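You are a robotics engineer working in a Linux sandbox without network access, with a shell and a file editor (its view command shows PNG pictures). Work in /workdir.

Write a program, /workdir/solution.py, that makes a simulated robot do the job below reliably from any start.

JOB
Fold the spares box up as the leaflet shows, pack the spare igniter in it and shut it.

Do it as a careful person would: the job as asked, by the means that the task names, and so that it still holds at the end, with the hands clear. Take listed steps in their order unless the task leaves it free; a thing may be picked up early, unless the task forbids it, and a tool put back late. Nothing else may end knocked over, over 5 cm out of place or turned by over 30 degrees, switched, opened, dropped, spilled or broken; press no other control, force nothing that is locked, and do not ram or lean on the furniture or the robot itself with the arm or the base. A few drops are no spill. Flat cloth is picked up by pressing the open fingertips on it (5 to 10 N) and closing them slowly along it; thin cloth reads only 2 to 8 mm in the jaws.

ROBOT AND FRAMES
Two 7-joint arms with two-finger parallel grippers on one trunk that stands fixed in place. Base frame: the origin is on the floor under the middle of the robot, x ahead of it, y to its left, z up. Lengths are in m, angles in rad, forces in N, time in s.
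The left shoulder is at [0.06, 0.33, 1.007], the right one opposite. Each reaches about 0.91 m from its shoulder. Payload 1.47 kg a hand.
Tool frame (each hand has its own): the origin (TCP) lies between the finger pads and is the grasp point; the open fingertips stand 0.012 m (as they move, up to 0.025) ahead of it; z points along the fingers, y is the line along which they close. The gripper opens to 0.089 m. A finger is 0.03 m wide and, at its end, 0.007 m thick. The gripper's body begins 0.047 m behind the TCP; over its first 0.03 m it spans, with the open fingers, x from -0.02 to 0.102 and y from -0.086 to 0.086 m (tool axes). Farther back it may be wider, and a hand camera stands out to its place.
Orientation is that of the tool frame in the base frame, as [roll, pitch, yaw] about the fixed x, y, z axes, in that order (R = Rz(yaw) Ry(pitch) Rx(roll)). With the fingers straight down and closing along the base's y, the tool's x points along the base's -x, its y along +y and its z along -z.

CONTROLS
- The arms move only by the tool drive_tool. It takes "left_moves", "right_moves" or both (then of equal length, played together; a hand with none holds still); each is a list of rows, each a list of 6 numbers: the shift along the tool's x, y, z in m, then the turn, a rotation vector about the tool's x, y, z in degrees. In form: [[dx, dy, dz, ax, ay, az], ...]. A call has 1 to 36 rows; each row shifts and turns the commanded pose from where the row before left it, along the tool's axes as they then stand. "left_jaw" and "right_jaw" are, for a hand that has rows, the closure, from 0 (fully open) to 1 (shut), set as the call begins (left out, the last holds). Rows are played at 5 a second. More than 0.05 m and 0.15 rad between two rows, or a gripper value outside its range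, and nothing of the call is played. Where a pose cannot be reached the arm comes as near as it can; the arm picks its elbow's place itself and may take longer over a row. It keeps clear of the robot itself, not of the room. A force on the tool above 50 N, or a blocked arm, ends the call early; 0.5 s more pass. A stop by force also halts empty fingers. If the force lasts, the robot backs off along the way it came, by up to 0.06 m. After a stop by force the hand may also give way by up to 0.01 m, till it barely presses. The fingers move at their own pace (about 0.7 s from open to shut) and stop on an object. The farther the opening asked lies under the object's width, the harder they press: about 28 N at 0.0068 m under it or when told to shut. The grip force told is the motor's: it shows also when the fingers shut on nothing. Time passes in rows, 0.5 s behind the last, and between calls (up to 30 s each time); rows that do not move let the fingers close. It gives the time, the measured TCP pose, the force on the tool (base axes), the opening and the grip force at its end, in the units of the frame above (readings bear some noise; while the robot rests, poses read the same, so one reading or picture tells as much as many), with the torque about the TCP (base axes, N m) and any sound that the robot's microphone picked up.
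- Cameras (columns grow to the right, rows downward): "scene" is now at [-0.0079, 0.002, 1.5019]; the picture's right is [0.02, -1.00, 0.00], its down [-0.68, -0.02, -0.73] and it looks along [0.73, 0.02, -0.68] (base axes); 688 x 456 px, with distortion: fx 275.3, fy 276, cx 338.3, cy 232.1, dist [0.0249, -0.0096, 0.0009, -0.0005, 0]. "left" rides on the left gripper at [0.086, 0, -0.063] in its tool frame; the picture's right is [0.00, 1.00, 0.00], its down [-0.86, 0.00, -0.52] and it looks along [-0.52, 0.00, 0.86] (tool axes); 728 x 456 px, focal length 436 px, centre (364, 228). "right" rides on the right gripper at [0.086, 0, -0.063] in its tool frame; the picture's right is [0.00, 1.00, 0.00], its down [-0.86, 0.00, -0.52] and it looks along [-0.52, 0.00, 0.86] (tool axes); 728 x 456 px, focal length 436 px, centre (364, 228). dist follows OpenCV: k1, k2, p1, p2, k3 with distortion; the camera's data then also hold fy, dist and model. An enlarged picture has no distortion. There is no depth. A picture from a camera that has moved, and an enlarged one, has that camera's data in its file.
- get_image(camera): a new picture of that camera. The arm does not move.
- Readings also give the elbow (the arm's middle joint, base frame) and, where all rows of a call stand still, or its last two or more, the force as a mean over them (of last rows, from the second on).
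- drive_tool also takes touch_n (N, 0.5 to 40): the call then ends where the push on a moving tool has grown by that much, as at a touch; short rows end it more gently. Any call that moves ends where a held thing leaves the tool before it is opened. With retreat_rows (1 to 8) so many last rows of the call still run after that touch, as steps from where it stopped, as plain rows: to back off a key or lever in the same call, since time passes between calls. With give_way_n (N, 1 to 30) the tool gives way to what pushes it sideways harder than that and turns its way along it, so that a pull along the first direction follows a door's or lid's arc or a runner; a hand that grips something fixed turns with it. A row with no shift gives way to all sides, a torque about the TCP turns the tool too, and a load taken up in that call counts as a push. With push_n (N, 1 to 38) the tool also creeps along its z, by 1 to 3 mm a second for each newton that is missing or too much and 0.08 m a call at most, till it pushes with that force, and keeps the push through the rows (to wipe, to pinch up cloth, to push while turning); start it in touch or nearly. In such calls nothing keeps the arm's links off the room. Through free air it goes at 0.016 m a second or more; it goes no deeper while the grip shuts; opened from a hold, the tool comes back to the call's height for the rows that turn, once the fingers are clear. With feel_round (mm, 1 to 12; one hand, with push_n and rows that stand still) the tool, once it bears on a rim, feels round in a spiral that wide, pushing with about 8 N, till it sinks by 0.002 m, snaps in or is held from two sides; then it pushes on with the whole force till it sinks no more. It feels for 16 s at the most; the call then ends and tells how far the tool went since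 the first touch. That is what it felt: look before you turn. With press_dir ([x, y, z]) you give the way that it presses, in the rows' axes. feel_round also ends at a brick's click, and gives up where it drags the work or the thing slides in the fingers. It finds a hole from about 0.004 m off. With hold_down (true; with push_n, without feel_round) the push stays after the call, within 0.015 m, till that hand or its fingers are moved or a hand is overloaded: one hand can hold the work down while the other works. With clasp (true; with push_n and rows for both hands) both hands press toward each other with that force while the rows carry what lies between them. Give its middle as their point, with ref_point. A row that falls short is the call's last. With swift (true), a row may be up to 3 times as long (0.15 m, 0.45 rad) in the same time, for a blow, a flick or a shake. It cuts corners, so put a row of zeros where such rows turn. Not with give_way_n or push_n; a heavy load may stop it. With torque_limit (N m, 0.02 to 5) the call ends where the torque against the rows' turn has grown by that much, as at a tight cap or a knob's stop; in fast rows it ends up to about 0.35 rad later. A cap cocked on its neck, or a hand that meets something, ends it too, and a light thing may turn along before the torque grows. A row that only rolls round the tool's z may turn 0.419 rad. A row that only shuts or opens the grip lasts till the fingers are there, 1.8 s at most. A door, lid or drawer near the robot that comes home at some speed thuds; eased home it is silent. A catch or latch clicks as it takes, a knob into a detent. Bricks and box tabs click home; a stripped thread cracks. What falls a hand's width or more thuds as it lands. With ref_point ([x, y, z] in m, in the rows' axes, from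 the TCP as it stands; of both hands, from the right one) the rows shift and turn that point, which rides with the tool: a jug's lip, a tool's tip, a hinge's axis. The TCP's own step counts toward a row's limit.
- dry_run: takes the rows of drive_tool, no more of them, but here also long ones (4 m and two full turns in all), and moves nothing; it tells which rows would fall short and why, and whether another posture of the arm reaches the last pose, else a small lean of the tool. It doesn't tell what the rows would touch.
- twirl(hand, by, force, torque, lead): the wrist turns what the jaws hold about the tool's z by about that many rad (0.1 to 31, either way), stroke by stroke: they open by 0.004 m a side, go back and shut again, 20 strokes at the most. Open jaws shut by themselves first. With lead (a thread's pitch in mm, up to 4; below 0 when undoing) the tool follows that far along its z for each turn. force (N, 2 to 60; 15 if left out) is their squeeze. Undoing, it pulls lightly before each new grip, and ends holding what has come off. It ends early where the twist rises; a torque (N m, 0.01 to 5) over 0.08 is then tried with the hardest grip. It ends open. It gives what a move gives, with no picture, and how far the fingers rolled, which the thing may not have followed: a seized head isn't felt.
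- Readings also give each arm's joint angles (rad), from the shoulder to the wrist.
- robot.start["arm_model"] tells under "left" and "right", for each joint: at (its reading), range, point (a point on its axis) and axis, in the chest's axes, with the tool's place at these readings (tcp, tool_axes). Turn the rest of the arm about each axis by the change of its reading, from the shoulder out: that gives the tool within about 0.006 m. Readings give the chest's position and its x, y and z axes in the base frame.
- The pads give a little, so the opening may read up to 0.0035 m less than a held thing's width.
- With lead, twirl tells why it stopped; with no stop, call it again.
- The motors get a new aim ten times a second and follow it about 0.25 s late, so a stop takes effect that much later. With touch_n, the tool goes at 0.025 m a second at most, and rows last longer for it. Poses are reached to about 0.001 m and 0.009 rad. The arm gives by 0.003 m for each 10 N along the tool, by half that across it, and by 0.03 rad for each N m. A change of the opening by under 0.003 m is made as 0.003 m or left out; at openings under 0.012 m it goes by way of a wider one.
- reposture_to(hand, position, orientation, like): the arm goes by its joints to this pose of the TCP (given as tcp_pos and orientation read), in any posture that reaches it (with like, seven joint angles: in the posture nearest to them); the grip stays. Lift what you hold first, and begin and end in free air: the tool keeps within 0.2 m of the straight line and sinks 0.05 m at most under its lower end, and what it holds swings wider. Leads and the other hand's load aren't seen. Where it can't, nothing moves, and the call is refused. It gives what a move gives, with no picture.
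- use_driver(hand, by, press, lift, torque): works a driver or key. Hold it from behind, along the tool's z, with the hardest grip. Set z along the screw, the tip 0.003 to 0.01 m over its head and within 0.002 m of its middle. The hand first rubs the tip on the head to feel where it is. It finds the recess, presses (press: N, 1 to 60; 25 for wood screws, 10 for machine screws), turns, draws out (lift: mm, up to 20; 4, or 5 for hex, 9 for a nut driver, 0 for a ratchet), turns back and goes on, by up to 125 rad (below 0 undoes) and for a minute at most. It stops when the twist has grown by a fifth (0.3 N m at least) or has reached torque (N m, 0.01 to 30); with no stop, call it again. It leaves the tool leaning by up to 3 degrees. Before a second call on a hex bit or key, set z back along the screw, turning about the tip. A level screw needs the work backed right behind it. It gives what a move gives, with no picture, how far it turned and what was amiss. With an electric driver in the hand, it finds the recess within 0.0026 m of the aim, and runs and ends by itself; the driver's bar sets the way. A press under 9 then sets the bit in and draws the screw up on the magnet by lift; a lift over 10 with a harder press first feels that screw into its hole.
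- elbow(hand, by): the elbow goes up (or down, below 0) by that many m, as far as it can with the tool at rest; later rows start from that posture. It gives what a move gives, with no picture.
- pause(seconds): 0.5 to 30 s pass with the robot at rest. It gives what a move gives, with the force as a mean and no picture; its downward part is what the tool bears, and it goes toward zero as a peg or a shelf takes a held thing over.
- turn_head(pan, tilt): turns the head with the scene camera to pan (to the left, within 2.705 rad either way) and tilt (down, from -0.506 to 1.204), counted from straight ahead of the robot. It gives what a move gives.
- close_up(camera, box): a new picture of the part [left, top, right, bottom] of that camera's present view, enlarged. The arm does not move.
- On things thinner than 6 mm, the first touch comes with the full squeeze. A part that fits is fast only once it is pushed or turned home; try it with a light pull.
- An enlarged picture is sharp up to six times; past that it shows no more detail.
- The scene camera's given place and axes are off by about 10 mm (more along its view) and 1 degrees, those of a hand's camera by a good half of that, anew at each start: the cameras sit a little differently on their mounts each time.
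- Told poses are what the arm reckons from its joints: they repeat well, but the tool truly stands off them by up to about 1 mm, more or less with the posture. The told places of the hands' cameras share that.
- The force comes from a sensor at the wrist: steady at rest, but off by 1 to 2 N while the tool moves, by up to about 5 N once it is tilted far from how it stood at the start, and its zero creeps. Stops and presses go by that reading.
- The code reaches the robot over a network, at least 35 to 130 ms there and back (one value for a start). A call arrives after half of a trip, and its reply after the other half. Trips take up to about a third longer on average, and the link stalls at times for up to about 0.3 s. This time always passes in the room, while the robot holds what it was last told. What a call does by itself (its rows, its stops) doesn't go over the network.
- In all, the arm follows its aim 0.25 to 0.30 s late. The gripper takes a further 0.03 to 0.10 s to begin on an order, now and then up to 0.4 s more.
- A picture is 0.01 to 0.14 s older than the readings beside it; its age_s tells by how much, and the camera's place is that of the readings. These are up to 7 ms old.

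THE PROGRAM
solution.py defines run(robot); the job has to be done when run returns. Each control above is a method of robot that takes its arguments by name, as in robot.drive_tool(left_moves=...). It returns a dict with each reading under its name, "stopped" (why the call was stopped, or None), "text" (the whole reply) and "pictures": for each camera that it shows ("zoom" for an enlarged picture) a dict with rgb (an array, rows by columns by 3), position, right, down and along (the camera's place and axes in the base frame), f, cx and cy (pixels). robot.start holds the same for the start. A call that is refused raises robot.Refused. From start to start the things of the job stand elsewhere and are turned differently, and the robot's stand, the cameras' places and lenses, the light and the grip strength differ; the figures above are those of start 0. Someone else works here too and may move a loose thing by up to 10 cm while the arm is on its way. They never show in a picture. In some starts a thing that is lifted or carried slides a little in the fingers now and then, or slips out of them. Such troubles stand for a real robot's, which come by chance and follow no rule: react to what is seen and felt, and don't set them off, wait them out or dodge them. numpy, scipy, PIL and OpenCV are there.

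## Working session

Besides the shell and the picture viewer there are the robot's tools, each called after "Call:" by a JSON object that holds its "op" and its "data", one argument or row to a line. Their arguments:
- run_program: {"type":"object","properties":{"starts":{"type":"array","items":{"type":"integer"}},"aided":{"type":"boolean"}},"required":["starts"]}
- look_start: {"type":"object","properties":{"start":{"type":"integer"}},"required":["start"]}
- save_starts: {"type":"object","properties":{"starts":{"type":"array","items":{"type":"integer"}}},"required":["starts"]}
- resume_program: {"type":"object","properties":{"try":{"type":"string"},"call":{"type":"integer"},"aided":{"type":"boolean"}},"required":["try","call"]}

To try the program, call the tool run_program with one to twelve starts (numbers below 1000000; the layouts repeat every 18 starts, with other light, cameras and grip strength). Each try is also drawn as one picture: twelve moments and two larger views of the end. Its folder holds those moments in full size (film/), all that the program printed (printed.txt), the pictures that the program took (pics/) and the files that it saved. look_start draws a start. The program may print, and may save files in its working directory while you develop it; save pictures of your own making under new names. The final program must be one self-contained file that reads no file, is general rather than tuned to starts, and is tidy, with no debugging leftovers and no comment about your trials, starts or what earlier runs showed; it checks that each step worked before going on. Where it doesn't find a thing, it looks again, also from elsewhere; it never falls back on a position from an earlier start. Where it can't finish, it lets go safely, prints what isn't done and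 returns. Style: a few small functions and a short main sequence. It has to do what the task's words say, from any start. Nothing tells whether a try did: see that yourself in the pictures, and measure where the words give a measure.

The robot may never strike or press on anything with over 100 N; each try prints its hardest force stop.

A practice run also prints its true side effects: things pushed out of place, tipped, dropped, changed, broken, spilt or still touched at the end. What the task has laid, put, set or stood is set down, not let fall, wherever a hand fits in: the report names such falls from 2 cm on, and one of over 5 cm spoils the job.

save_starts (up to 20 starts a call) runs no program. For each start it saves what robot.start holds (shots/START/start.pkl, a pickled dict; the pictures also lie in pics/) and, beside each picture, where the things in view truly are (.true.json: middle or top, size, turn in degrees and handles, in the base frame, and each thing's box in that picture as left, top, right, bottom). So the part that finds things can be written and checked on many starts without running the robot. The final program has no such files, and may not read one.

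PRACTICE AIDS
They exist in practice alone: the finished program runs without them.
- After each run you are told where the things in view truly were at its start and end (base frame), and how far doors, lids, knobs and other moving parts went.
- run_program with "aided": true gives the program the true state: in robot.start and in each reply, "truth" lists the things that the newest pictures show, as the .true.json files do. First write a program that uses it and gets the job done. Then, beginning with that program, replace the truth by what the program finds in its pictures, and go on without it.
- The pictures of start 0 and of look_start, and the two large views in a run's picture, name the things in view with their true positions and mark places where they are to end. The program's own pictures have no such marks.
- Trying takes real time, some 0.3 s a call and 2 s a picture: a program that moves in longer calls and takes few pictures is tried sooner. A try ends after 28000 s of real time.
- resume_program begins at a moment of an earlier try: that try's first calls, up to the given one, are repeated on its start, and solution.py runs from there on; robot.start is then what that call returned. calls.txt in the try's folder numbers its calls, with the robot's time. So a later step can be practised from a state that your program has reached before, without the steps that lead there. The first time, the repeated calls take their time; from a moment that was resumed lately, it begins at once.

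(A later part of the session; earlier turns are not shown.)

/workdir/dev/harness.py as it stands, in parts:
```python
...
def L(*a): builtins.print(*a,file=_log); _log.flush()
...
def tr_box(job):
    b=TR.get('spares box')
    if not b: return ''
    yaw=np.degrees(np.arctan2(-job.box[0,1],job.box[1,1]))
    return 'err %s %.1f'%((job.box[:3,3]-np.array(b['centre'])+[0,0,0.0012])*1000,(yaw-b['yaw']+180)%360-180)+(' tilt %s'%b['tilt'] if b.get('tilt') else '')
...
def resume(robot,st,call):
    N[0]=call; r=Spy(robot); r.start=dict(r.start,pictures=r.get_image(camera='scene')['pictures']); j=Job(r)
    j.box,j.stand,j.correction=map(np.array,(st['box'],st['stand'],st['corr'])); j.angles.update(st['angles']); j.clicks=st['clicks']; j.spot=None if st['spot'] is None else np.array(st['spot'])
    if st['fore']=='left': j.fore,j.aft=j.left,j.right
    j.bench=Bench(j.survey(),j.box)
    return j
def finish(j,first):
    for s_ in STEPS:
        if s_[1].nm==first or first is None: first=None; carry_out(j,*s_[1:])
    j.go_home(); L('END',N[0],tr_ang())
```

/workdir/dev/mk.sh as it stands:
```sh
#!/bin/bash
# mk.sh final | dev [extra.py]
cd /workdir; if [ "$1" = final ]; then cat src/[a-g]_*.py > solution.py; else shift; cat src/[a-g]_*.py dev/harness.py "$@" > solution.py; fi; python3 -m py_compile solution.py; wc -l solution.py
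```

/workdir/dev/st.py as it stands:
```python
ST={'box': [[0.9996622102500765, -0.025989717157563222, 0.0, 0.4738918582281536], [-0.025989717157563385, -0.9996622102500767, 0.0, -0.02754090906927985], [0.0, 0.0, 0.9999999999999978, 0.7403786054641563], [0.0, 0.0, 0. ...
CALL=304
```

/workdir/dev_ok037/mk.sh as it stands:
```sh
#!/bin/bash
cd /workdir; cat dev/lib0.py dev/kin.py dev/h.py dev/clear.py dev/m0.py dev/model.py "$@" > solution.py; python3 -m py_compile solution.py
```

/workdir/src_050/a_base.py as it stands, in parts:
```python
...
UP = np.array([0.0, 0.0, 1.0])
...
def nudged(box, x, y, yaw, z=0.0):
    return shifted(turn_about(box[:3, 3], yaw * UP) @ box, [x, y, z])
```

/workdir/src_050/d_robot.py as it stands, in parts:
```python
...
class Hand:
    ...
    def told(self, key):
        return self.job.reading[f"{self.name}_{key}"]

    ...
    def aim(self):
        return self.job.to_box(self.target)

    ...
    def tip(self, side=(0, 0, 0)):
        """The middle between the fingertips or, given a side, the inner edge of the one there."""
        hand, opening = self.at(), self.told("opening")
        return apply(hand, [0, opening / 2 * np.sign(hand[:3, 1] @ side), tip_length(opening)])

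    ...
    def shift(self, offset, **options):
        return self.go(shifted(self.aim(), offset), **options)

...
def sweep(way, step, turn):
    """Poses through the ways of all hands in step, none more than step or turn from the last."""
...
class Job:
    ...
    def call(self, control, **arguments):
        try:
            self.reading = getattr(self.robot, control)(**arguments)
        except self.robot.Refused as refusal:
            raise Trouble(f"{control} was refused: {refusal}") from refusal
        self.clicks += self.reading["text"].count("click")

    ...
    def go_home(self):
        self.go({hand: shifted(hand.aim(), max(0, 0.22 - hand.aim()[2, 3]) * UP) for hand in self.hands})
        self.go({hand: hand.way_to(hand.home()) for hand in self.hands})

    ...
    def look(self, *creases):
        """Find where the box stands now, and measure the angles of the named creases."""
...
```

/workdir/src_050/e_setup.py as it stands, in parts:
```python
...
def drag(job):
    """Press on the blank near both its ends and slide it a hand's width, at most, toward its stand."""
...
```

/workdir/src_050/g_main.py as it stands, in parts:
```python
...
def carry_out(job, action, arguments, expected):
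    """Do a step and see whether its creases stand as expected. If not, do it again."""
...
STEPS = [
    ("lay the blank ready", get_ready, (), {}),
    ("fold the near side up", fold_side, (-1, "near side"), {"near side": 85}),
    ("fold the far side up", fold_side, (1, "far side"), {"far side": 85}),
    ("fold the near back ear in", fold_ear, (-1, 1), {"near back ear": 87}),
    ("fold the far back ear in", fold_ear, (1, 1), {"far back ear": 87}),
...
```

View /workdir/runs/050_start28/film.png

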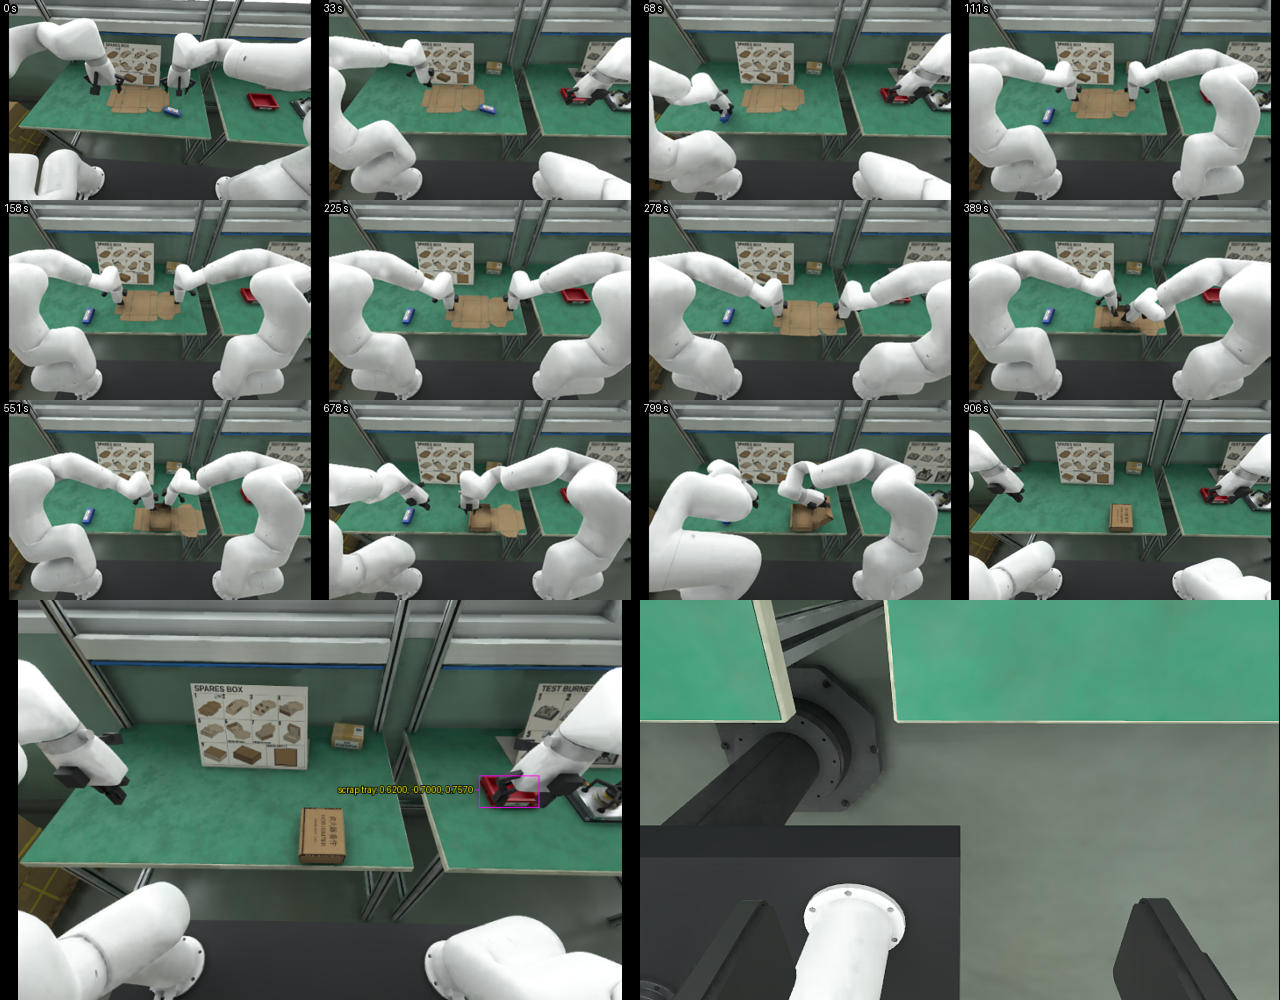

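```bash
cd /workdir && cat dev/drags.py; python3 dev/drags.py 050; sed -n '/park_igniter/,/drag_to_stand/p' runs/050_start28/log.txt | cut -c1-170 | head -70
```

```text
import re,glob,sys
for f in sorted(sum([glob.glob(f'runs/{p}*/log.txt') for p in sys.argv[1:]],[])):
    out=[]; last=None; pend=None
    for l in open(f):
        m=re.search(r'look \d+ .* off \[\s*(\S+)\s+(\S+)\s*\] (\S+)',l)
        if m:
            o=tuple(round(float(x)) for x in m.groups())
            if pend is not None: out.append(pend+'%d,%d,%d'%o); pend=None
            elif not out: out.append('%d,%d,%d'%o)
        m=re.search(r'\. \d+ drag:(\d+) F \[(.*?)\] A \[(.*?)\]',l)
        if m and pend is None: pend='*' if float(m[2].split()[2])<4 and float(m[3].split()[2])<4 else ''
    print(f[5:-8],' > '.join(out))
050_start21 48,-194,-16 > *38,-134,-10 > *31,-96,-7 > 13,-20,-1 > 4,-2,0
050_start26 82,79,14 > 37,29,6 > 8,4,1 > 3,1,0
050_start28 168,-250,-3 > 123,-173,-1 > *110,-148,-1 > *104,-138,0 > *98,-127,0 > *89,-111,0 > *56,-59,0 > *43,-42,1 > 8,0,1 > 3,1,1
050_start29 20,-286,10 > 20,-204,7 > 17,-116,5 > *16,-90,4 > *16,-61,3 > *12,-36,2 > -1,3,0
050_start30 141,230,-14 > 105,169,-10 > 69,107,-7 > 34,47,-3 > 8,6,-1 > 2,1,0
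050_start35 12,195,-14 > *13,130,-9 > 10,51,-4 > 4,7,0
== park_igniter call 39 t 78 err [-0.8 -2.   0.7] -0.4 [596.2 234.  740.5] q
    . 40 arrive:625 F [-0.   0.5 -0.1] A [-0.2 -0.3 -0.8] o 0.0 0.0  | [-0.5  0.3  0.4  1.9 -0.2  0.9  1.6] [ 0.3  0.7  0.4  1.4 -0.2  1.1  2.2]
   fit q 0.94 
   look 41 err [-0.7 -2.1  0.7] -0.3 off [ 167.5 -249.5] -2.8
    . 42 lower:610 F [0.3 0.6 0.2] A [-0.3 -0.1 -0.4] o 0.0 0.0  | [-0.4  0.5  0.3  2.  -0.2  0.7  1.7] [ 0.3  0.8  0.3  1.5 -0.3  0.9  2.3]
    . 43 shift<touch:474 F [0.2 0.6 0.4] A [-0.3 -0.  -0.3] o 0.0 0.0  | [-0.4  0.5  0.3  2.  -0.3  0.7  1.7] [ 0.3  0.8  0.3  1.5 -0.3  0.9  2.3]
    . 44 shift<touch:474 F [0.5 0.7 0.2] A [-0.2 -0.2  0.2] o 0.0 0.0  | [-0.4  0.5  0.3  2.  -0.3  0.7  1.7] [ 0.3  0.8  0.3  1.5 -0.3  0.9  2.3]
    . 45 shift<bear:483 F [-2.7  0.6  7.3] A [-0.3 -0.1 -0.2] o 0.0 0.0  | [-0.4  0.5  0.3  2.  -0.3  0.7  1.7] [ 0.3  0.8  0.3  1.5 -0.3  0.9  2.3]
    . 46 shift<bear:483 F [-2.8  0.6  8.9] A [-0.3  0.1 -0.3] o 0.0 0.0  | [-0.4  0.5  0.3  2.  -0.3  0.7  1.7] [ 0.3  0.8  0.3  1.5 -0.3  0.9  2.3]
    . 47 shift<bear:483 F [-0.7 -0.5  7.9] A [-0.3  0.1 -0.3] o 0.0 0.0  | [-0.4  0.5  0.3  2.  -0.3  0.7  1.7] [ 0.3  0.8  0.3  1.5 -0.3  0.9  2.3]
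    . 48 shift<bear:483 F [-0.7 -0.5  7.5] A [-2.9  1.8  6. ] o 0.0 0.0  | [-0.4  0.5  0.3  2.  -0.3  0.7  1.7] [ 0.3  0.8  0.3  1.5 -0.3  0.9  2.3]
    . 49 shift<bear:483 F [-0.6 -0.5  7.5] A [-2.5  1.1  8.3] o 0.0 0.0  | [-0.4  0.5  0.3  2.  -0.3  0.7  1.7] [ 0.3  0.8  0.3  1.5 -0.3  0.9  2.3]
    . 50 shift<bear:483 F [-0.7 -0.6  7.7] A [-0.6  0.7  7.5] o 0.0 0.0  | [-0.4  0.5  0.3  2.  -0.3  0.7  1.7] [ 0.3  0.8  0.3  1.5 -0.3  0.9  2.3]
    . 51 drag:763 F [ 1.6 -3.2  9.5] A [ 2.  -3.1  7.9] o 0.0 0.0  | [-0.3  0.4  0.4  2.2 -0.2  0.6  1.8] [ 0.1  0.5  0.3  2.  -0.3  0.7  2.2]
    . 52 drag:765 F [-0.   0.6  0.1] A [-0.2  0.3 -0.6] o 0.0 0.0  | [-0.3  0.3  0.4  2.2 -0.2  0.6  1.8] [ 0.1  0.5  0.3  2.  -0.3  0.7  2.2]
    . 53 leave:615 F [ 0.2  0.3 -0.2] A [-0.4  0.2 -0.4] o 0.0 0.0  | [-0.3  0.1  0.4  2.2 -0.1  0.8  1.7] [ 0.1  0.3  0.4  1.9 -0.2  0.9  2.1]
   fit q 0.96 
   look 54 err [-0.9 -1.8 -0.3] 0.1 off [ 123.4 -172.7] -1.3
    . 55 arrive:625 F [0.5 0.6 0.1] A [-0.3  0.2 -0.9] o 0.0 0.0  | [-0.3  0.2  0.4  2.1 -0.1  0.9  1.7] [ 0.1  0.4  0.4  1.8 -0.2  1.   2.1]
   fit q 0.95 
   look 56 err [-0.8 -1.7 -0.3] 0.2 off [ 123.5 -172.8] -1.3
    . 57 lower:610 F [0.3 0.6 0.1] A [-0.1 -0.  -0.3] o 0.0 0.0  | [-0.3  0.4  0.4  2.2 -0.2  0.6  1.8] [ 0.1  0.5  0.4  1.9 -0.3  0.8  2.2]
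    . 58 shift<touch:474 F [0.3 0.8 0.3] A [-0.3 -0.  -0.5] o 0.0 0.0  | [-0.3  0.4  0.4  2.2 -0.3  0.6  1.8] [ 0.1  0.5  0.4  1.9 -0.3  0.8  2.2]
    . 59 shift<touch:474 F [0.2 0.7 0.3] A [-0.2  0.4  0. ] o 0.0 0.0  | [-0.3  0.4  0.4  2.2 -0.3  0.6  1.8] [ 0.1  0.6  0.3  1.9 -0.3  0.7  2.2]
    . 60 shift<bear:483 F [-2.8  0.   8.1] A [-0.4  0.1 -0.3] o 0.0 0.0  | [-0.3  0.4  0.4  2.2 -0.3  0.6  1.8] [ 0.1  0.6  0.3  1.9 -0.3  0.7  2.2]
    . 61 shift<bear:483 F [-2.   0.1  7.9] A [-0.3  0.1 -0.4] o 0.0 0.0  | [-0.3  0.4  0.4  2.2 -0.3  0.6  1.8] [ 0.1  0.6  0.3  1.9 -0.3  0.7  2.2]
    . 62 shift<bear:483 F [-0.9  0.1  9. ] A [-0.5  0.1 -0.4] o 0.0 0.0  | [-0.3  0.4  0.4  2.2 -0.3  0.6  1.8] [ 0.1  0.6  0.3  1.9 -0.3  0.7  2.2]
    . 63 shift<bear:483 F [-0.6 -0.   8.6] A [-3.3  0.6  6.5] o 0.0 0.0  | [-0.3  0.4  0.4  2.2 -0.3  0.6  1.8] [ 0.1  0.6  0.3  1.9 -0.3  0.7  2.2]
    . 64 shift<bear:483 F [-0.8  0.1  8.7] A [-2.2  0.5  7.6] o 0.0 0.0  | [-0.3  0.4  0.4  2.2 -0.3  0.6  1.8] [ 0.1  0.6  0.3  1.9 -0.3  0.7  2.2]
    . 65 shift<bear:483 F [-0.6  0.1  8.6] A [-1.1  0.6  8.6] o 0.0 0.0  | [-0.3  0.4  0.4  2.2 -0.3  0.6  1.8] [ 0.1  0.6  0.3  1.9 -0.3  0.7  2.2]
  !!STOP 66 drag:763 stopped in row 11 (left hand): the force on the tool changed by as much as was asked; the commanded pose now lies on the row's lin
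    . 66 drag:763 F [-0.3  1.2  0.9] A [-0.6  0.3  0.6] o 0.0 0.0  | [-0.2  0.4  0.4  2.2 -0.2  0.6  1.9] [ 0.1  0.5  0.3  2.  -0.3  0.6  2.2]
    . 67 drag:765 F [0.5 0.7 0.1] A [-0.   0.2 -0.6] o 0.0 0.0  | [-0.2  0.3  0.4  2.2 -0.2  0.6  1.9] [ 0.1  0.5  0.4  2.  -0.2  0.7  2.2]
    . 68 leave:615 F [ 0.2  0.2 -0.1] A [-0.1  0.5 -0.4] o 0.0 0.0  | [-0.3  0.1  0.4  2.2 -0.1  0.8  1.8] [ 0.   0.3  0.4  2.  -0.1  0.9  2.1]
   fit q 0.94 
   look 69 err [-0.6 -2.1 -0.3] 0.4 off [ 109.8 -148.4] -0.6
    . 70 arrive:625 F [0.2 0.3 0. ] A [-0.3  0.1 -0.5] o 0.0 0.0  | [-0.3  0.2  0.4  2.1 -0.1  0.9  1.8] [ 0.1  0.3  0.4  1.9 -0.1  0.9  2.1]
   fit q 0.94 
   look 71 err [-0.4 -2.1 -0.3] 0.4 off [ 109.9 -148.4] -0.6
    . 72 lower:610 F [0.2 0.4 0.1] A [-0.2  0.2 -0.4] o 0.0 0.0  | [-0.2  0.4  0.3  2.2 -0.2  0.6  1.8] [ 0.1  0.5  0.4  2.  -0.2  0.7  2.2]
    . 73 shift<touch:474 F [-0.   0.4  0.5] A [-0.2 -0.  -0.3] o 0.0 0.0  | [-0.2  0.4  0.4  2.2 -0.3  0.6  1.9] [ 0.1  0.5  0.4  2.  -0.2  0.7  2.2]
    . 74 shift<touch:474 F [-0.1  0.5  0.1] A [-0.   0.4  0. ] o 0.0 0.0  | [-0.2  0.4  0.4  2.2 -0.3  0.6  1.9] [ 0.1  0.5  0.3  2.  -0.3  0.7  2.2]
    . 75 shift<bear:483 F [-3.5 -0.   8.6] A [-0.2  0.4 -0.2] o 0.0 0.0  | [-0.2  0.4  0.4  2.2 -0.3  0.6  1.9] [ 0.1  0.5  0.3  2.  -0.3  0.7  2.2]
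    . 76 shift<bear:483 F [-2.3 -0.   7.9] A [-0.3  0.5 -0.3] o 0.0 0.0  | [-0.2  0.4  0.4  2.2 -0.3  0.6  1.9] [ 0.1  0.5  0.3  2.  -0.3  0.7  2.2]
    . 77 shift<bear:483 F [-1.2  0.1  8.9] A [-0.1  0.5 -0.2] o 0.0 0.0  | [-0.2  0.4  0.4  2.2 -0.3  0.6  1.9] [ 0.1  0.5  0.3  2.  -0.3  0.7  2.2]
    . 78 shift<bear:483 F [-0.9 -0.   8.6] A [-3.4  2.2  7.2] o 0.0 0.0  | [-0.2  0.4  0.4  2.2 -0.3  0.6  1.9] [ 0.1  0.5  0.3  2.  -0.3  0.7  2.2]
    . 79 shift<bear:483 F [-0.7  0.1  8.5] A [-2.7  1.1  8.1] o 0.0 0.0  | [-0.2  0.4  0.4  2.2 -0.3  0.6  1.9] [ 0.1  0.5  0.3  2.  -0.3  0.7  2.2]
    . 80 shift<bear:483 F [-0.8  0.2  8.4] A [-1.6  1.1  9.2] o 0.0 0.0  | [-0.2  0.4  0.4  2.2 -0.3  0.6  1.9] [ 0.1  0.5  0.3  2.  -0.3  0.6  2.2]
  !!STOP 81 drag:763 stopped in row 6 (left hand): the force on the tool changed by as much as was asked; the commanded pose now lies on the row's line
    . 81 drag:763 F [-0.5  0.3  1.2] A [-0.5  0.3  0.2] o 0.0 0.0  | [-0.2  0.4  0.4  2.2 -0.3  0.6  1.9] [ 0.1  0.5  0.3  2.1 -0.3  0.6  2.2]
    . 82 drag:765 F [ 0.2  0.5 -0.2] A [-0.3  0.3 -0.6] o 0.0 0.0  | [-0.2  0.3  0.4  2.2 -0.2  0.6  1.9] [ 0.1  0.4  0.4  2.1 -0.2  0.7  2.1]
    . 83 leave:615 F [0.4 0.1 0.1] A [-0.3  0.3 -0.6] o 0.0 0.0  | [-0.3  0.1  0.4  2.2 -0.1  0.9  1.8] [ 0.   0.3  0.4  2.  -0.1  0.9  2.1]
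   fit q 0.95 
   look 84 err [-1.2 -2.  -0.3] 0.1 off [ 104.2 -138.5] -0.3
    . 85 arrive:625 F [0.2 0.4 0.1] A [-0.3  0.3 -0.5] o 0.0 0.0  | [-0.3  0.1  0.4  2.1 -0.1  0.9  1.8] [ 0.   0.3  0.4  2.  -0.1  0.9  2.1]
   fit q 0.96 
   look 86 err [-1.  -2.  -0.3] 0.2 off [ 104.4 -138.5] -0.3
    . 87 lower:610 F [-0.1  0.3  0. ] A [-0.1  0.3 -0.3] o 0.0 0.0  | [-0.2  0.3  0.4  2.2 -0.2  0.6  1.9] [ 0.1  0.4  0.3  2.1 -0.2  0.7  2.1]
    . 88 shift<touch:474 F [-0.1 -0.1  0.6] A [-0.1  0.2 -0.3] o 0.0 0.0  | [-0.2  0.4  0.4  2.2 -0.3  0.6  1.9] [ 0.1  0.4  0.3  2.1 -0.2  0.7  2.1]
    . 89 shift<touch:474 F [-0.1  0.3  0.4] A [-0.5  0.6 -0.1] o 0.0 0.0  | [-0.2  0.4  0.4  2.2 -0.3  0.6  1.9] [ 0.1  0.5  0.3  2.1 -0.2  0.6  2.1]
    . 90 shift<bear:483 F [-3.5 -0.4  8.5] A [-0.5  0.4 -0.6] o 0.0 0.0  | [-0.2  0.4  0.4  2.2 -0.3  0.6  1.9] [ 0.1  0.5  0.3  2.1 -0.2  0.6  2.1]
    . 91 shift<bear:483 F [-2.5 -0.5  8.3] A [-0.4  0.5 -0.7] o 0.0 0.0  | [-0.2  0.4  0.4  2.2 -0.3  0.6  1.9] [ 0.1  0.5  0.3  2.1 -0.2  0.6  2.1]
    . 92 shift<bear:483 F [-1.5 -0.5  9.4] A [-0.4  0.5 -0.6] o 0.0 0.0  | [-0.2  0.4  0.4  2.2 -0.3  0.6  1.9] [ 0.1  0.5  0.3  2.1 -0.2  0.6  2.1]
    . 93 shift<bear:483 F [-1.2 -0.6  9.2] A [-3.8  2.2  7.1] o 0.0 0.0  | [-0.2  0.4  0.4  2.2 -0.3  0.6  1.9] [ 0.1  0.5  0.3  2.1 -0.2  0.6  2.1]
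    . 94 shift<bear:483 F [-1.2 -0.3  9.2] A [-2.9  1.2  8.2] o 0.0 0.0  | [-0.2  0.4  0.4  2.2 -0.3  0.6  1.9] [ 0.1  0.5  0.3  2.1 -0.2  0.6  2.1]
    . 95 shift<bear:483 F [-1.4 -0.5  9. ] A [-2.2  1.3  9.5] o 0.0 0.0  | [-0.2  0.4  0.4  2.2 -0.3  0.6  1.9] [ 0.1  0.5  0.3  2.1 -0.2  0.6  2.1]
  !!STOP 96 drag:763 stopped in row 7 (left hand): the force on the tool changed by as much as was asked; the commanded pose now lies on the row's line
    . 96 drag:763 F [-0.2  0.5  2. ] A [-0.7  0.4  0.6] o 0.0 0.0  | [-0.2  0.4  0.4  2.2 -0.2  0.6  1.9] [ 0.1  0.4  0.3  2.1 -0.2  0.6  2.1]
    . 97 drag:765 F [0.4 0.4 0. ] A [-0.4  0.6 -0.9] o 0.0 0.0  | [-0.2  0.3  0.4  2.2 -0.2  0.6  1.9] [ 0.1  0.4  0.3  2.1 -0.2  0.6  2.1]
    . 98 leave:615 F [0.3 0.1 0.2] A [-0.6  0.3 -0.8] o 0.0 0.0  | [-0.2  0.1  0.4  2.2 -0.1  0.8  1.8] [ 0.1  0.2  0.4  2.1 -0.1  0.9  2. ]
```

```bash
cd /workdir && for x in runs/04[4-7]* runs/050*; do echo "## $x"; grep -E 'TROUBLE|handcam|   igniter|MOVED' $x/log.txt | cut -c1-70 | tr -s ' ' | tr '\n' '|' | cut -c1-520; echo; done
```

```text
## runs/044_start2

## runs/045_start10
 igniter 25 [487.1 -65.9] err [ 0.1 -1.9] -0| igniter 26 [487.1 -65.8] err [ 0.1 -1.8] -1| handcam [486.8 -74. ]| igniter 40 [427.4 450.9] err [-2.6 -0.1] 0| !!TROUBLE 292 fold_wings_and_flap an arm cannot reach the work| igniter 335 [427.7 451. ] err [-2.3 -0. ] 0| igniter 336 [427.8 451. ] err [-2.2 -0. ] 0| handcam [438.7 453.1]| igniter 351 [431.2 156.4] err [1.2 2.4] -1|

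## runs/045_start2
 igniter 25 [ 444.1 -238.2] err [0.1 2.8] 0| igniter 26 [ 444. -238.1] err [-0. 2.9] 0| handcam [ 444.2 -233.7]| igniter 40 [ 435.2 -299.6] err [-1.8 0.4] 0| igniter 334 [ 433.9 -298.8] err [-3.1 1.2] 0| igniter 335 [ 433.8 -298.8] err [-3.2 1.2] 0| handcam [ 444. -300.7]| igniter 350 [383.4 -6.5] err [-0.6 -0.5] 1|

## runs/045_start4
 igniter 25 [544.5 -66.7] err [0.5 1.3] -1| igniter 26 [544.5 -66.7] err [0.5 1.3] -1| handcam [546. -64.5]| igniter 40 [ 535.9 -248.8] err [-2.1 1.2] 0| igniter 325 [ 531.6 -247.7] err [-6.4 2.3] 0| igniter 326 [ 531.6 -247.6] err [-6.4 2.4] 0| handcam [ 542.1 -251.4]| igniter 341 [484.7 52.6] err [1.7 2.6] 0|

## runs/045_start7
 igniter 25 [642.8 -94.7] err [-3.2 1.3] -0| igniter 26 [642.6 -94.7] err [-3.4 1.3] -0| handcam [644.8 -92. ]| igniter 40 [ 639.3 -248.4] err [-3.7 2.6] 0| igniter 326 [ 644.2 -243.2] err [1.2 7.8] 0| igniter 327 [ 644.2 -243.2] err [1.2 7.8] 0| handcam [ 643.9 -246.7]| igniter 342 [470.3 51. ] err [1.3 2. ] 0|

## runs/046_start0
 igniter 25 [ 670.3 -119.5] err [-2.7 -1.5] 0| igniter 26 [ 670.3 -119.7] err [-2.7 -1.7] 0| handcam [ 683.4 -118.9]| igniter 40 [ 670.6 -270.5] err [-3.4 -0.5] 0| igniter 310 [ 675.5 -264.6] err [1.5 5.4] -1| igniter 311 [ 675.5 -264.6] err [1.5 5.4] -1| handcam [ 683.8 -273.8]| igniter 326 [487.1 27.7] err [ 3.1 -2.3] 1|

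## runs/046_start1
 igniter 25 [ 688.3 -120.8] err [-0.7 -1.8] 1| igniter 26 [ 688.3 -120.9] err [-0.7 -1.9] 1| handcam [ 685.2 -118.3]| igniter 40 [ 698.7 -149.3] err [-2.3 -0.3] 0| igniter 342 [ 698.8 -149.4] err [-2.2 -0.4] 0| igniter 343 [ 699. -149.5] err [-2. -0.5] 0| handcam [ 700.7 -144.9]| igniter 358 [444.4 26.8] err [ 2.4 -2.2] 1|

## runs/046_start13
 igniter 25 [ 668.2 -256.9] err [-1.8 -1.9] 1| igniter 26 [ 668.4 -256.9] err [-1.6 -1.9] 1| handcam [ 682.4 -258. ]| igniter 40 [ 670.6 -339.6] err [-2.4 -0.6] 0| igniter 326 [ 670.9 -339.5] err [-2.1 -0.5] 0| igniter 327 [ 670.9 -339.5] err [-2.1 -0.5] 0| handcam [ 681.5 -348.6]| igniter 342 [537.5 -42.3] err [ 3.5 -1.3] -0|

## runs/046_start3
 igniter 25 [ 658.8 -307.8] err [-4.2 -2.8] -1| igniter 26 [ 658.8 -307.9] err [-4.2 -2.9] -1| handcam [ 668.5 -305.5]| igniter 40 [ 499.6 -179.1] err [-5.4 -0.1] 0| igniter 41 [ 499.6 -179.2] err [-5.4 -0.2] 0| handcam [ 508.1 -180.8]| igniter 55 [613.8 380.4] err [-1.2 0.4] -1| igniter 328 [614.8 381.3] err [-0.2 1.3] 0| igniter 329 [613.9 380.4] err [-1.1 0.4] -1| handcam [617.8 378.7]| igniter 344 [418.3 -22.4] err [-0.7 1.6] -1|

## runs/046_start5
 igniter 25 [651.8 -81.4] err [-5.2 -3.4] -0| igniter 26 [651.7 -81.4] err [-5.3 -3.4] -0| handcam [666.7 -73.4]| igniter 40 [ 648. -272.2] err [-8. -2.2] 0| igniter 329 [ 650.6 -270.1] err [-5.4 -0.1] 0| igniter 330 [ 650.6 -270.1] err [-5.4 -0.1] 0| handcam [ 667.3 -271.9]| igniter 345 [471. 34.7] err [0. 0.7] -0|

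## runs/046_start6
 igniter 25 [ 648.5 -215.7] err [-1.5 -1.7] 0| igniter 26 [ 648.6 -215.6] err [-1.4 -1.6] 0| handcam [ 654.5 -205.2]| igniter 40 [ 649.4 -271.1] err [-3.6 -1.1] 0| igniter 302 [ 653. -268.9] err [0. 1.1] -4| igniter 303 [ 653.4 -269. ] err [0.4 1. ] -5| handcam [ 663.7 -270.1]| igniter 318 [472.7 29.9] err [ 1.7 -0.1] 0|

## runs/047_start11
 igniter 25 [ 647.5 -222.4] err [-0.5 -1.4] 0| igniter 26 [ 647.5 -222.5] err [-0.5 -1.5] 0| handcam [ 656.8 -215.2]| igniter 40 [ 518. -160.2] err [-3. -0.2] 0| igniter 41 [ 518. -160.1] err [-3. -0.1] 0| handcam [ 521. -162.2]| igniter 55 [590.7 412.1] err [-2.3 2.1] 0| !!TROUBLE 227 drag_to_stand the blank would not slide to its stand| igniter 260 [593.1 411.4] err [0.1 1.4] 0| igniter 476 [592. 410.5] err [-1. 0.5] 0| igniter 477 [592.2 410.5] err [-0.8 0.5] 0| handcam [592.7 407.8]| igniter 492 [431.6 -95. ] e

## runs/047_start14
 igniter 25 [ 549.1 -134.6] err [-4.9 -0.6] -1| igniter 26 [ 549.1 -134.7] err [-4.9 -0.7] -1| handcam [ 560.2 -131.5]| igniter 40 [ 550. -270.] err [-5. 0.] 0| igniter 310 [ 547.3 -268.8] err [-7.7 1.2] 0| igniter 311 [ 547.3 -268.8] err [-7.7 1.2] 0| handcam [ 561.8 -268.4]| igniter 326 [471.5 26.1] err [-0.5 0.1] -0|

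## runs/047_start15
 igniter 25 [ 504.8 -186.1] err [-1.2 3.9] 0| igniter 26 [ 505. -186.1] err [-1. 3.9] 1| handcam [ 514.6 -196.1]| igniter 40 [ 501.2 -267.2] err [-2.8 1.8] 0| igniter 303 [ 508.6 -261.7] err [4.6 7.3] -11| igniter 304 [ 508.4 -261.5] err [4.4 7.5] -11| handcam [ 515.7 -265.3]| igniter 319 [374.7 28.5] err [0.7 1.5] 0|

## runs/047_start16
 igniter 25 [ 651.9 -195. ] err [-1.1 -2. ] -0| igniter 26 [ 651.9 -195. ] err [-1.1 -2. ] -0| handcam [ 654.7 -193.8]| igniter 40 [ 479.7 -199.8] err [-3.3 0.2] 0| igniter 41 [ 479.8 -199.8] err [-3.2 0.2] 0| handcam [ 490.7 -196.5]| igniter 55 [522.9 383. ] err [-1.1 3. ] 0| igniter 309 [531.9 384.4] err [7.9 4.4] 0| igniter 310 [530.6 384.1] err [6.6 4.1] 0| handcam [532.5 384.1]| igniter 325 [479.9 -33.6] err [11.9 -7.6] 2|

## runs/047_start17
 igniter 25 [ 578.6 -117.8] err [-0.4 2.2] 1| igniter 26 [ 578.5 -117.8] err [-0.5 2.2] 1| handcam [ 587.2 -116. ]| igniter 40 [ 579. -296.8] err [-0. 3.2] 1| !!TROUBLE 75 drag_to_stand the right hand felt nothing under it| igniter 137 [ 576.5 -298.9] err [-2.5 1.1] 1| igniter 366 [ 551.2 -294.5] err [-27.8 5.5] 0| igniter 367 [ 551.5 -294.5] err [-27.5 5.5] 1| handcam [ 581. -300.3]| igniter 376 [ 577.6 -298.7] err [-1.4 1.3] 1| handcam [ 588. -300.2]| igniter 395 [477.5 6.5] err [4.5 1.5] -1|

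## runs/047_start9
 igniter 25 [ 767.4 -279.5] err [-15.6 13.5] -18| igniter 26 [ 783.7 -291. ] err [0.7 2. ] 0| handcam [ 787.2 -298.9]| igniter 40 [529.9 164.9] err [-2.1 1.9] 1| igniter 41 [529.9 164.8] err [-2.1 1.8] 1| handcam [538. 167.3]| igniter 55 [529.6 340.4] err [-3.4 0.4] 0| igniter 303 [529.6 340.3] err [-3.4 0.3] 0| igniter 304 [529.7 340.5] err [-3.3 0.5] 0| handcam [538.5 343.9]| igniter 319 [538. 42.4] err [3. 1.4] -1|

## runs/050_start21
 igniter 25 [ 660.7 -306.7] err [-2.3 -1.7] -1| handcam [ 669.1 -311.6]| igniter 39 [ 499.5 -179.7] err [-3.5 0.3] 0| handcam [ 504.1 -184.8]| igniter 53 [611.3 379.7] err [-2.7 -0.3] 0| igniter 319 [611.7 379.7] err [-2.3 -0.3] 0| handcam [614.2 375.7]| igniter 335 [423.5 -27. ] err [-0.5 1. ] -1|

## runs/050_start26
 igniter 25 [ 518.9 -233.9] err [-4.1 -1.9] 0| handcam [ 524.5 -233.1]| igniter 39 [ 519.4 -269.7] err [-4.6 -0.7] 0| igniter 304 [ 519.4 -269.7] err [-4.6 -0.7] 0| handcam [ 525.4 -270.4]| igniter 320 [477.9 30.3] err [ 0.9 -0.7] -0|

## runs/050_start28
 igniter 25 [486.2 -66.7] err [-0.8 -2.7] -1| handcam [494.7 -66.6]| igniter 39 [424.7 449.5] err [-3.3 -1.5] 0| igniter 394 [428.5 459.8] err [0.5 8.8] 0| handcam [425.7 457.2]| igniter 410 [417.6 -21.5] err [ 1.6 -1.5] 0|

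## runs/050_start29
 igniter 25 [ 646.9 -220.7] err [-1.1 0.3] 1| handcam [ 584.2 -245.9]| handcam [ 570.1 -255.7]| handcam [ 570.9 -254.9]| igniter 47 [ 523.7 -159.1] err [-3.3 1.9] 0| handcam [ 525.6 -162.2]| igniter 61 [590.8 412.3] err [-2.2 3.3] 0| igniter 360 [590.7 412.2] err [-2.3 3.2] 0| handcam [591.8 406.7]| igniter 376 [419.7 -98.4] err [-0.3 0.6] 0|

## runs/050_start30
 igniter 25 [703. -13.9] err [-3. 2.1] -0| handcam [707.8 -11.1]| igniter 39 [ 700.2 -159.3] err [-2.8 0.7] 0| igniter 327 [ 700.1 -159.3] err [-2.9 0.7] 0| handcam [ 702.5 -155. ]| igniter 343 [423.1 30.6] err [0.1 0.6] 0|

## runs/050_start35
 igniter 25 [ 577.7 -120.3] err [-1.3 -0.3] 0| handcam [ 582. -120.6]| igniter 39 [ 580. -299.2] err [-2. 0.8] 0| igniter 295 [ 580.2 -299.2] err [-1.8 0.8] 0| handcam [ 585.1 -303.2]| igniter 311 [491. 3.3] err [3. 0.3] 0|
```

```bash
cd /workdir && ls runs/050_start28; cat runs/050_start28/printed.txt | head; ls; grep -h "held thing" runs/04[5-7]*/log.txt runs/050*/log.txt | awk '{print $3}' | sed 's/:.*//' | sort | uniq -c
```

```text
calls.txt
film
film.png
log.txt
pics
printed.txt
solution.py
states.txt
__pycache__
dev
dev_ok037
pics
runs
shots
solution.py
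src
src_038
src_039
src_044
src_046
src_050
start0
      1 grip<roll_front
     10 pry_up
     17 roll_front
```

```bash
cd /workdir && grep == runs/050_start26/log.txt | cut -c1-100; cat dev/st.sh; cat dev/x.py
```

```text
== clear_the_view call 6 t 14 err [ -11.  -110.    10.2] -14.0 [550.   0. 750.] q
== find_blank call 7 t 14 err [  3.6 -16.   -2.8] -0.2 [564.6  94.  737. ] q
== calibrate call 16 t 30 err [-0.9 -1.4  3.4] -0.3 [560.1 108.6 743.2] q
== feel_level call 23 t 50 err [-0.9 -1.5  0.6] -0.3 [560.1 108.5 740.4] q
== park_igniter call 39 t 73 err [-0.9 -1.5  0.6] -0.3 [560.1 108.5 740.4] q
== drag_to_stand call 84 t 144 err [-1.1 -1.5 -0.4] 0.1 [480.9  30.5 740.4] q
== get_ready() call 86 t 145 err [-1.2 -1.5 -0.4] 0.2 [480.8  30.5 740.4] q
== fold_side(-1, 'near side') call 116 t 211 err [-1.5 -1.2  0.6] 0.0 [484.5  30.8 740.4] q
== fold_side(1, 'far side') call 146 t 275 err [-1.5 -1.  -0.4] -0.4 [483.5  30.  740.4] q
== fold_ear(-1, 1) call 159 t 309 err [-1.6 -1.4 -0.4] -0.5 [480.4  29.6 740.4] q
== fold_ear(1, 1) call 172 t 343 err [-1.8 -0.7 -0.4] -0.1 [478.2  30.3 740.4] q
== fold_ear(-1, -1) call 185 t 380 err [-1.2 -1.1 -0.4] 0.2 [476.8  28.9 740.4] q
== fold_ear(1, -1) call 198 t 418 err [-1.5 -1.6 -0.4] 0.1 [474.5  29.4 740.4] q
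== roll_front() call 243 t 495 err [-1.6 -2.2  0.6] 0.0 [474.4  30.8 740.4] q
== seat_tabs() call 260 t 526 err [-1.7 -2.2 -0.4] -0.1 [473.3  30.8 740.4] q
== crease_back() call 274 t 568 err [-2.1 -2.4  0.6] -0.3 [473.9  29.6 740.4] q
== fold_wings_and_flap() call 301 t 664 err [-1.5 -1.4  0.6] -0.2 [473.5  30.6 740.4] q
== pack_igniter() call 322 t 701 err [-1.7 -1.6  0.6] -0.3 [473.3  30.4 740.4] q
== shut_lid() call 344 t 756 err [-2.1 -2.5  0.6] -0.5 [472.9  24.5 740.4] q
#!/bin/bash
# st.sh run call -> dev/st.py with the last state at or before call
cd /workdir; python3 - "$1" "$2" <<'PY'
import ast,sys
S=[ast.literal_eval(l) for l in open(f'runs/{sys.argv[1]}/states.txt')]
s=[x for x in S if x[0]<=int(sys.argv[2])][-1]; print(s[:2]); open('dev/st.py','w').write('ST=%r\nCALL=%s\n'%(s[2],sys.argv[2]))
PY
def run(robot):
    j=resume(robot,ST,CALL)
    # 1: grasp 3.5 cm off-centre, 2: slip on the way
    global pick_igniter, carry_igniter
    p,c=pick_igniter,carry_igniter; n=[0,0]
    def pick(job,hand,ig):
        n[0]+=1
        if n[0]==1:
            g=grasp_of(job,hand,ig@pose([0.035,0,0])); hand.go(hand.way_to(shifted(g,0.1*UP)),0.075); hand.go(g,step=0.02); hand.grip(0)
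        elif n[0]==2: p(job,hand,ig@pose([0.05,0.05,0])@turn_about(np.zeros(3),25*UP))
        else: p(job,hand,ig)
    def carry(hand,way):
        n[1]+=1
        if n[1]==2:
            hand.shift(0.015*UP); hand.go(between(hand.aim(),way[0],0.5)); j.call('drive_tool',**{hand.name+'_moves':[[0]*6],hand.name+'_jaw':0.3}); hand.shift(0.04*UP) ; j.call('drive_tool',**{hand.name+'_moves':[[0]*6],hand.name+'_jaw':1})
        c(hand,way)
    pick_igniter,carry_igniter=pick,carry
    try: finish(j,'pack_igniter')
    except Exception: L(_tb.format_exc())
```

```bash
cd /workdir && dev/st.sh 050_start26 146 && cat > dev/x.py <<'EOF'
def shove(j,dx,dy,yaw):
    b,s=j.box,j.stand; j.stand=nudged(b,dx,dy,yaw); drag(j); j.box,j.stand=b,s; j.go_home(); L('shoved',N[0],tr_box(j))
def run(robot):
    j=resume(robot,ST,CALL)
    global crease_back
    try:
        shove(j,0.06,0.05,8)
        for s_ in STEPS[3:8]: carry_out(j,*s_[1:])
        shove(j,0.05,-0.06,-8)
        carry_out(j,*STEPS[8][1:])
        # slip in crease_back
        g=j.aft.go; n=[0]
        def go(way,*a,**k):
            if k.get('step')==0.02 and k.get('turn')==6 and not n[0]:
                n[0]=1; g(way[:4],*a,**k)
                j.call('drive_tool',**{j.aft.name+'_moves':[[0]*6]*3,j.aft.name+'_jaw':0.5}); j.aft.shift(0.04*UP); j.call('drive_tool',**{j.aft.name+'_moves':[[0]*6]*3,j.aft.name+'_jaw':1}); L('slipped',N[0])
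                return g(way[4:],*a,**k)
            return g(way,*a,**k)
        j.aft.go=go
        finish(j,'crease_back')
    except Exception: L(_tb.format_exc())
EOF
dev/mk.sh dev dev/st.py dev/x.py
```

```text
(146, "fold_side(1, 'far side')")
1395 solution.py
```

Call:
{"op": "resume_program", "data": {
  "try": "050_start26",
  "call": 146,
  "aided": true
}}

```text
start 26: the program ran to its end; ended at 860 s after 254 calls; force stops 0; side effects: none; picture: runs/051_start26/film.png
truly, at the start (base frame, m): spares box middle [0.561, 0.11, 0.741], turned 14.0 degrees; spare igniter middle [0.523, -0.232, 0.756], turned -156.0 degrees; spares box inside top [0.56, 0.111, 0.743], turned 14.0 degrees; spares box left back ear middle [0.432, 0.171, 0.741], turned to 0.0 degrees (shut 90.0, open 0.0); spares box left side middle [0.453, 0.083, 0.741], turned to 0.0 degrees (shut 90.0, open 0.0); spares box back wall middle [0.539, 0.198, 0.741], turned to -0.0 degrees (shut 90.0, open 0.0); spares box left lid wing middle [0.421, 0.26, 0.741], turned to 0.0 degrees (shut 90.0, open 0.0); spares box left front ear middle [0.475, -0.006, 0.741], turned to -0.0 degrees (shut 90.0, open 0.0); spares box lid middle [0.519, 0.281, 0.741], turned to -0.0 degrees (shut 90.0, open 0.0); spares box front wall middle [0.582, 0.022, 0.741], turned to -0.0 degrees (shut 90.0, open 0.0); spares box wall top middle [0.589, -0.005, 0.741], turned to -0.0 degrees (shut 90.0, open 0.0); spares box right back ear middle [0.646, 0.224, 0.741], turned to 0.0 degrees (shut 90.0, open 0.0); spares box lid flap middle [0.499, 0.36, 0.741], turned to 0.0 degrees (shut 90.0, open 0.0); spares box right side middle [0.668, 0.136, 0.741], turned to 0.0 degrees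 (shut 90.0, open 0.0); spares box inner wall middle [0.595, -0.031, 0.741], turned to 0.0 degrees (shut 90.0, open 0.0); spares box right lid wing middle [0.615, 0.308, 0.741], turned to 0.0 degrees (shut 90.0, open 0.0)
truly, at the end (base frame, m): spares box middle [0.493, 0.055, 0.741], turned -2.0 degrees; spare igniter middle [0.495, 0.052, 0.759], turned 178.0 degrees; spares box inside top [0.493, 0.057, 0.743], turned -2.0 degrees; spares box left back ear middle [0.435, 0.12, 0.766], turned to 89.4 degrees (shut 90.0, open 0.0); spares box back wall middle [0.495, 0.123, 0.766], turned to 87.4 degrees (shut 90.0, open 0.0)
truly, parts that move: spares box left back ear turns from 90 (shut) to 0 (open) degrees: 0 at the start, -12.4 to 146.1 on the way, 89.4 at the end; spares box left side turns from 90 (shut) to 0 (open) degrees: 0 at the start, 0 to 140.5 on the way, 89.2 at the end; spares box back wall turns from 90 (shut) to 0 (open) degrees: -0 at the start, -0.1 to 90.5 on the way, 87.4 at the end; spares box left lid wing turns from 90 (shut) to 0 (open) degrees: 0 at the start, 0 to 154.3 on the way, 91.5 at the end; spares box left front ear turns from 90 (shut) to 0 (open) degrees: -0 at the start, -12.5 to 143.1 on the way, 89.6 at the end; spares box lid turns from 90 (shut) to 0 (open) degrees: -0 at the start, -0.7 to 92.5 on the way, 92.5 at the end; spares box front wall turns from 90 (shut) to 0 (open) degrees: -0 at the start, -0 to 90.6 on the way, 89.4 at the end; spares box wall top turns from 90 (shut) to 0 (open) degrees: -0 at the start, -0.1 to 98.4 on the way, 85.7 at the end
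```

```bash
cd /workdir && grep -v '^    \.' runs/051_start26/log.txt | grep -v POSTURE | cut -c1-130 | grep -v 'fit q 0.9[0-9] $' | head -90
```

```text
   look 150 err [-1.5 -0.8 -0.4] -0.2 off [-66.1 -41.4] -7.9
  !!STOP 160 drag:763 stopped in row 5 (right hand): the force on the tool changed by as much as was asked; the commanded pose now
shoved 164 err [-9.5 -7.  -0.4] -1.4
   look 166 err [-1.5 -0.7 -0.4] -0.3 off [13.5  6.5] 0.8
   fit q 0.93 {'near back ear': 87}
   look 177 err [-0.8 -1.4  0.6] -0.7 off [12.1  6.8] 0.4
== fold_ear(-1, 1) call 177 t 339 err [-0.8 -1.4  0.6] -0.7 [490.2  36.6 740.4] q
   fit q 0.89 
   look 179 err [-1.  -1.1  0.6] -0.5 off [12.   7.1] 0.6
   fit q 0.93 {'far back ear': 87}
   look 190 err [-1.6 -0.9 -0.4] -0.5 off [10.4  7.3] 0.6
== fold_ear(1, 1) call 190 t 375 err [-1.6 -0.9 -0.4] -0.5 [488.4  37.1 740.4] q
   look 192 err [-1.4 -1.4 -0.4] -0.8 off [10.6  6.9] 0.3
   fit q 0.96 {'near front ear': 87}
   look 203 err [-1.5 -1.6 -0.4] 0.0 off [8.5 6.7] 0.2
== fold_ear(-1, -1) call 203 t 410 err [-1.5 -1.6 -0.4] 0.0 [486.5  36.4 740.4] q
   look 205 err [-1.5 -1.3 -0.4] 0.3 off [8.5 7. ] 0.4
   fit q 0.98 {'far front ear': 84}
   look 216 err [-1.1 -1.2 -0.4] 0.3 off [6.8 7.1] 0.4
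== fold_ear(1, -1) call 216 t 446 err [-1.1 -1.2 -0.4] 0.3 [484.9  36.8 740.4] q
   look 218 err [-1.1 -1.4 -0.4] 0.2 off [6.9 6.8] 0.3
  !!STOP 242 roll_front:1003 stopped in row 4 (right hand): the held thing left the tool; the commanded pose is now the measured o
   fit q 0.98 {'front': 89, 'top': 90, 'inner': 90}
   look 263 err [-1.2 -1.6  0.6] 0.0 off [6.8 6.7] 0.2
== roll_front() call 263 t 525 err [-1.2 -1.6  0.6] 0.0 [484.8  36.4 740.4] q
   look 265 err [-1.3 -1.2  0.6] 0.1 off [-58.   52.8] 8.1
  !!STOP 275 drag:763 stopped in row 6 (right hand): the force on the tool changed by as much as was asked; the commanded pose now
shoved 279 err [-8.2  5.4  0.6] 1.0
   look 281 err [-1.4 -1.   0.6] -0.1 off [13.6  0.3] -1.0
  !! 283 shift<touch:474 heard: click, click
   fit q 0.96 {'front': 89, 'near side': 89, 'far side': 90}
   look 295 err [-1.5 -1.6 -0.4] -0.3 off [12.5 -0.3] -1.1
== seat_tabs() call 295 t 587 err [-1.5 -1.6 -0.4] -0.3 [490.5  29.4 740.4] q
   look 298 err [-1.3 -1.6 -0.4] -0.3 off [12.7 -0.4] -1.2
slipped 306
  !!TROUBLE 307 play the left hand lost its hold
   fit q 0.98 {'back': 8}
   look 314 err [-1.1 -0.9  0.6] -0.8 off [12.8 30.3] -1.6
   look 317 err [-1.2 -1.1  0.6] -0.8 off [12.7 30.2] -1.7
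   fit q 0.96 {'back': 38}
   look 328 err [-1.9 -2.1  0.6] 0.0 off [13.  29.2] -1.8
== crease_back() call 328 t 672 err [-1.9 -2.1  0.6] 0.0 [491.1  58.9 740.4] q
   look 329 err [-2.  -2.1  0.6] -0.0 off [12.9 29.2] -1.9
   fit q 0.96 {'back': 42, 'near wing': 91, 'far wing': 96, 'flap': 55}
   look 355 err [-1.7 -2.   0.6] 0.5 off [13.2 29.2] -1.4
== fold_wings_and_flap() call 355 t 767 err [-1.7 -2.   0.6] 0.5 [491.3  59.  740.4] q
   igniter 358 [ 519.4 -269.7] err [-4.6 -0.7] 0
   handcam [ 525.5 -270.4]
   pick_igniter None
   look 365 err [-1.7 -2.   0.6] 0.5 off [13.2 29.3] -1.4
   carry_igniter None
   look 373 err [-1.6 -2.   0.6] 0.4 off [13.3 29.3] -1.4
   igniter 374 [495.9  58.6] err [ 0.9 -0.4] 1
   look 376 err [-1.7 -2.   0.6] 0.5 off [13.2 29.3] -1.4
== pack_igniter() call 376 t 804 err [-1.7 -2.   0.6] 0.5 [491.3  59.  740.4] q
   look 378 err [-1.8 -1.9  0.6] 0.5 off [13.1 29.3] -1.4
   fit q 0.98 {'back': 87, 'lid': 91}
   look 396 err [-2.  -1.6  0.6] 0.4 off [13.  23.6] -1.5
   fit q 0.98 {'back': 87, 'lid': 91, 'flap': 90}
   look 398 err [-2.  -1.7  0.6] 0.4 off [13.  23.6] -1.5
== shut_lid() call 398 t 858 err [-2.  -1.7  0.6] 0.4 [491.   53.3 740.4] q
END 400 
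```

```bash
cd /workdir; sed -n '66p;81p' runs/050_start28/calls.txt | cut -c1-900; grep -A1 -h 'STOP .* drag' runs/050_start28/log.txt | head -3
```

```text
66 125.2 s drive_tool
81 146.5 s drive_tool
  !!STOP 66 drag:763 stopped in row 11 (left hand): the force on the tool changed by as much as was asked; the commanded pose now lies on the row's lin
    . 66 drag:763 F [-0.3  1.2  0.9] A [-0.6  0.3  0.6] o 0.0 0.0  | [-0.2  0.4  0.4  2.2 -0.2  0.6  1.9] [ 0.1  0.5  0.3  2.  -0.3  0.6  2.2]
--
```

```bash
cd /workdir && dev/st.sh 050_start28 69 && cat > dev/x.py <<'EOF'
def run(robot):
    j=resume(robot,ST,CALL); j.look()
    go=j.go; mode=['rows']
    def g(ways,openings=None,**k):
        if k.get('touch_n')==20:
            k.pop('touch_n')
            if mode[0]=='rows':
                P=sweep([[h.aim(),*ways[h]] for h in j.hands],0.005,3)
                for a,b in list(zip(*P))[1:15]:
                    go({j.left:a,j.right:b},**k); L('row',j.left.tip()*1000,j.right.tip()*1000,j.left.told('torque'))
                return
            r=go(ways,openings,**k); L(j.reading['text'][:300]); return r
        return go(ways,openings,**k)
    j.go=g
    try:
        drag(j); j.look(); mode[0]='free'; drag(j); j.look(); drag(j); j.look()
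    except Exception: L(_tb.format_exc())
EOF
dev/mk.sh dev dev/st.py dev/x.py
```

```text
(39, 'park_igniter')
1391 solution.py
```

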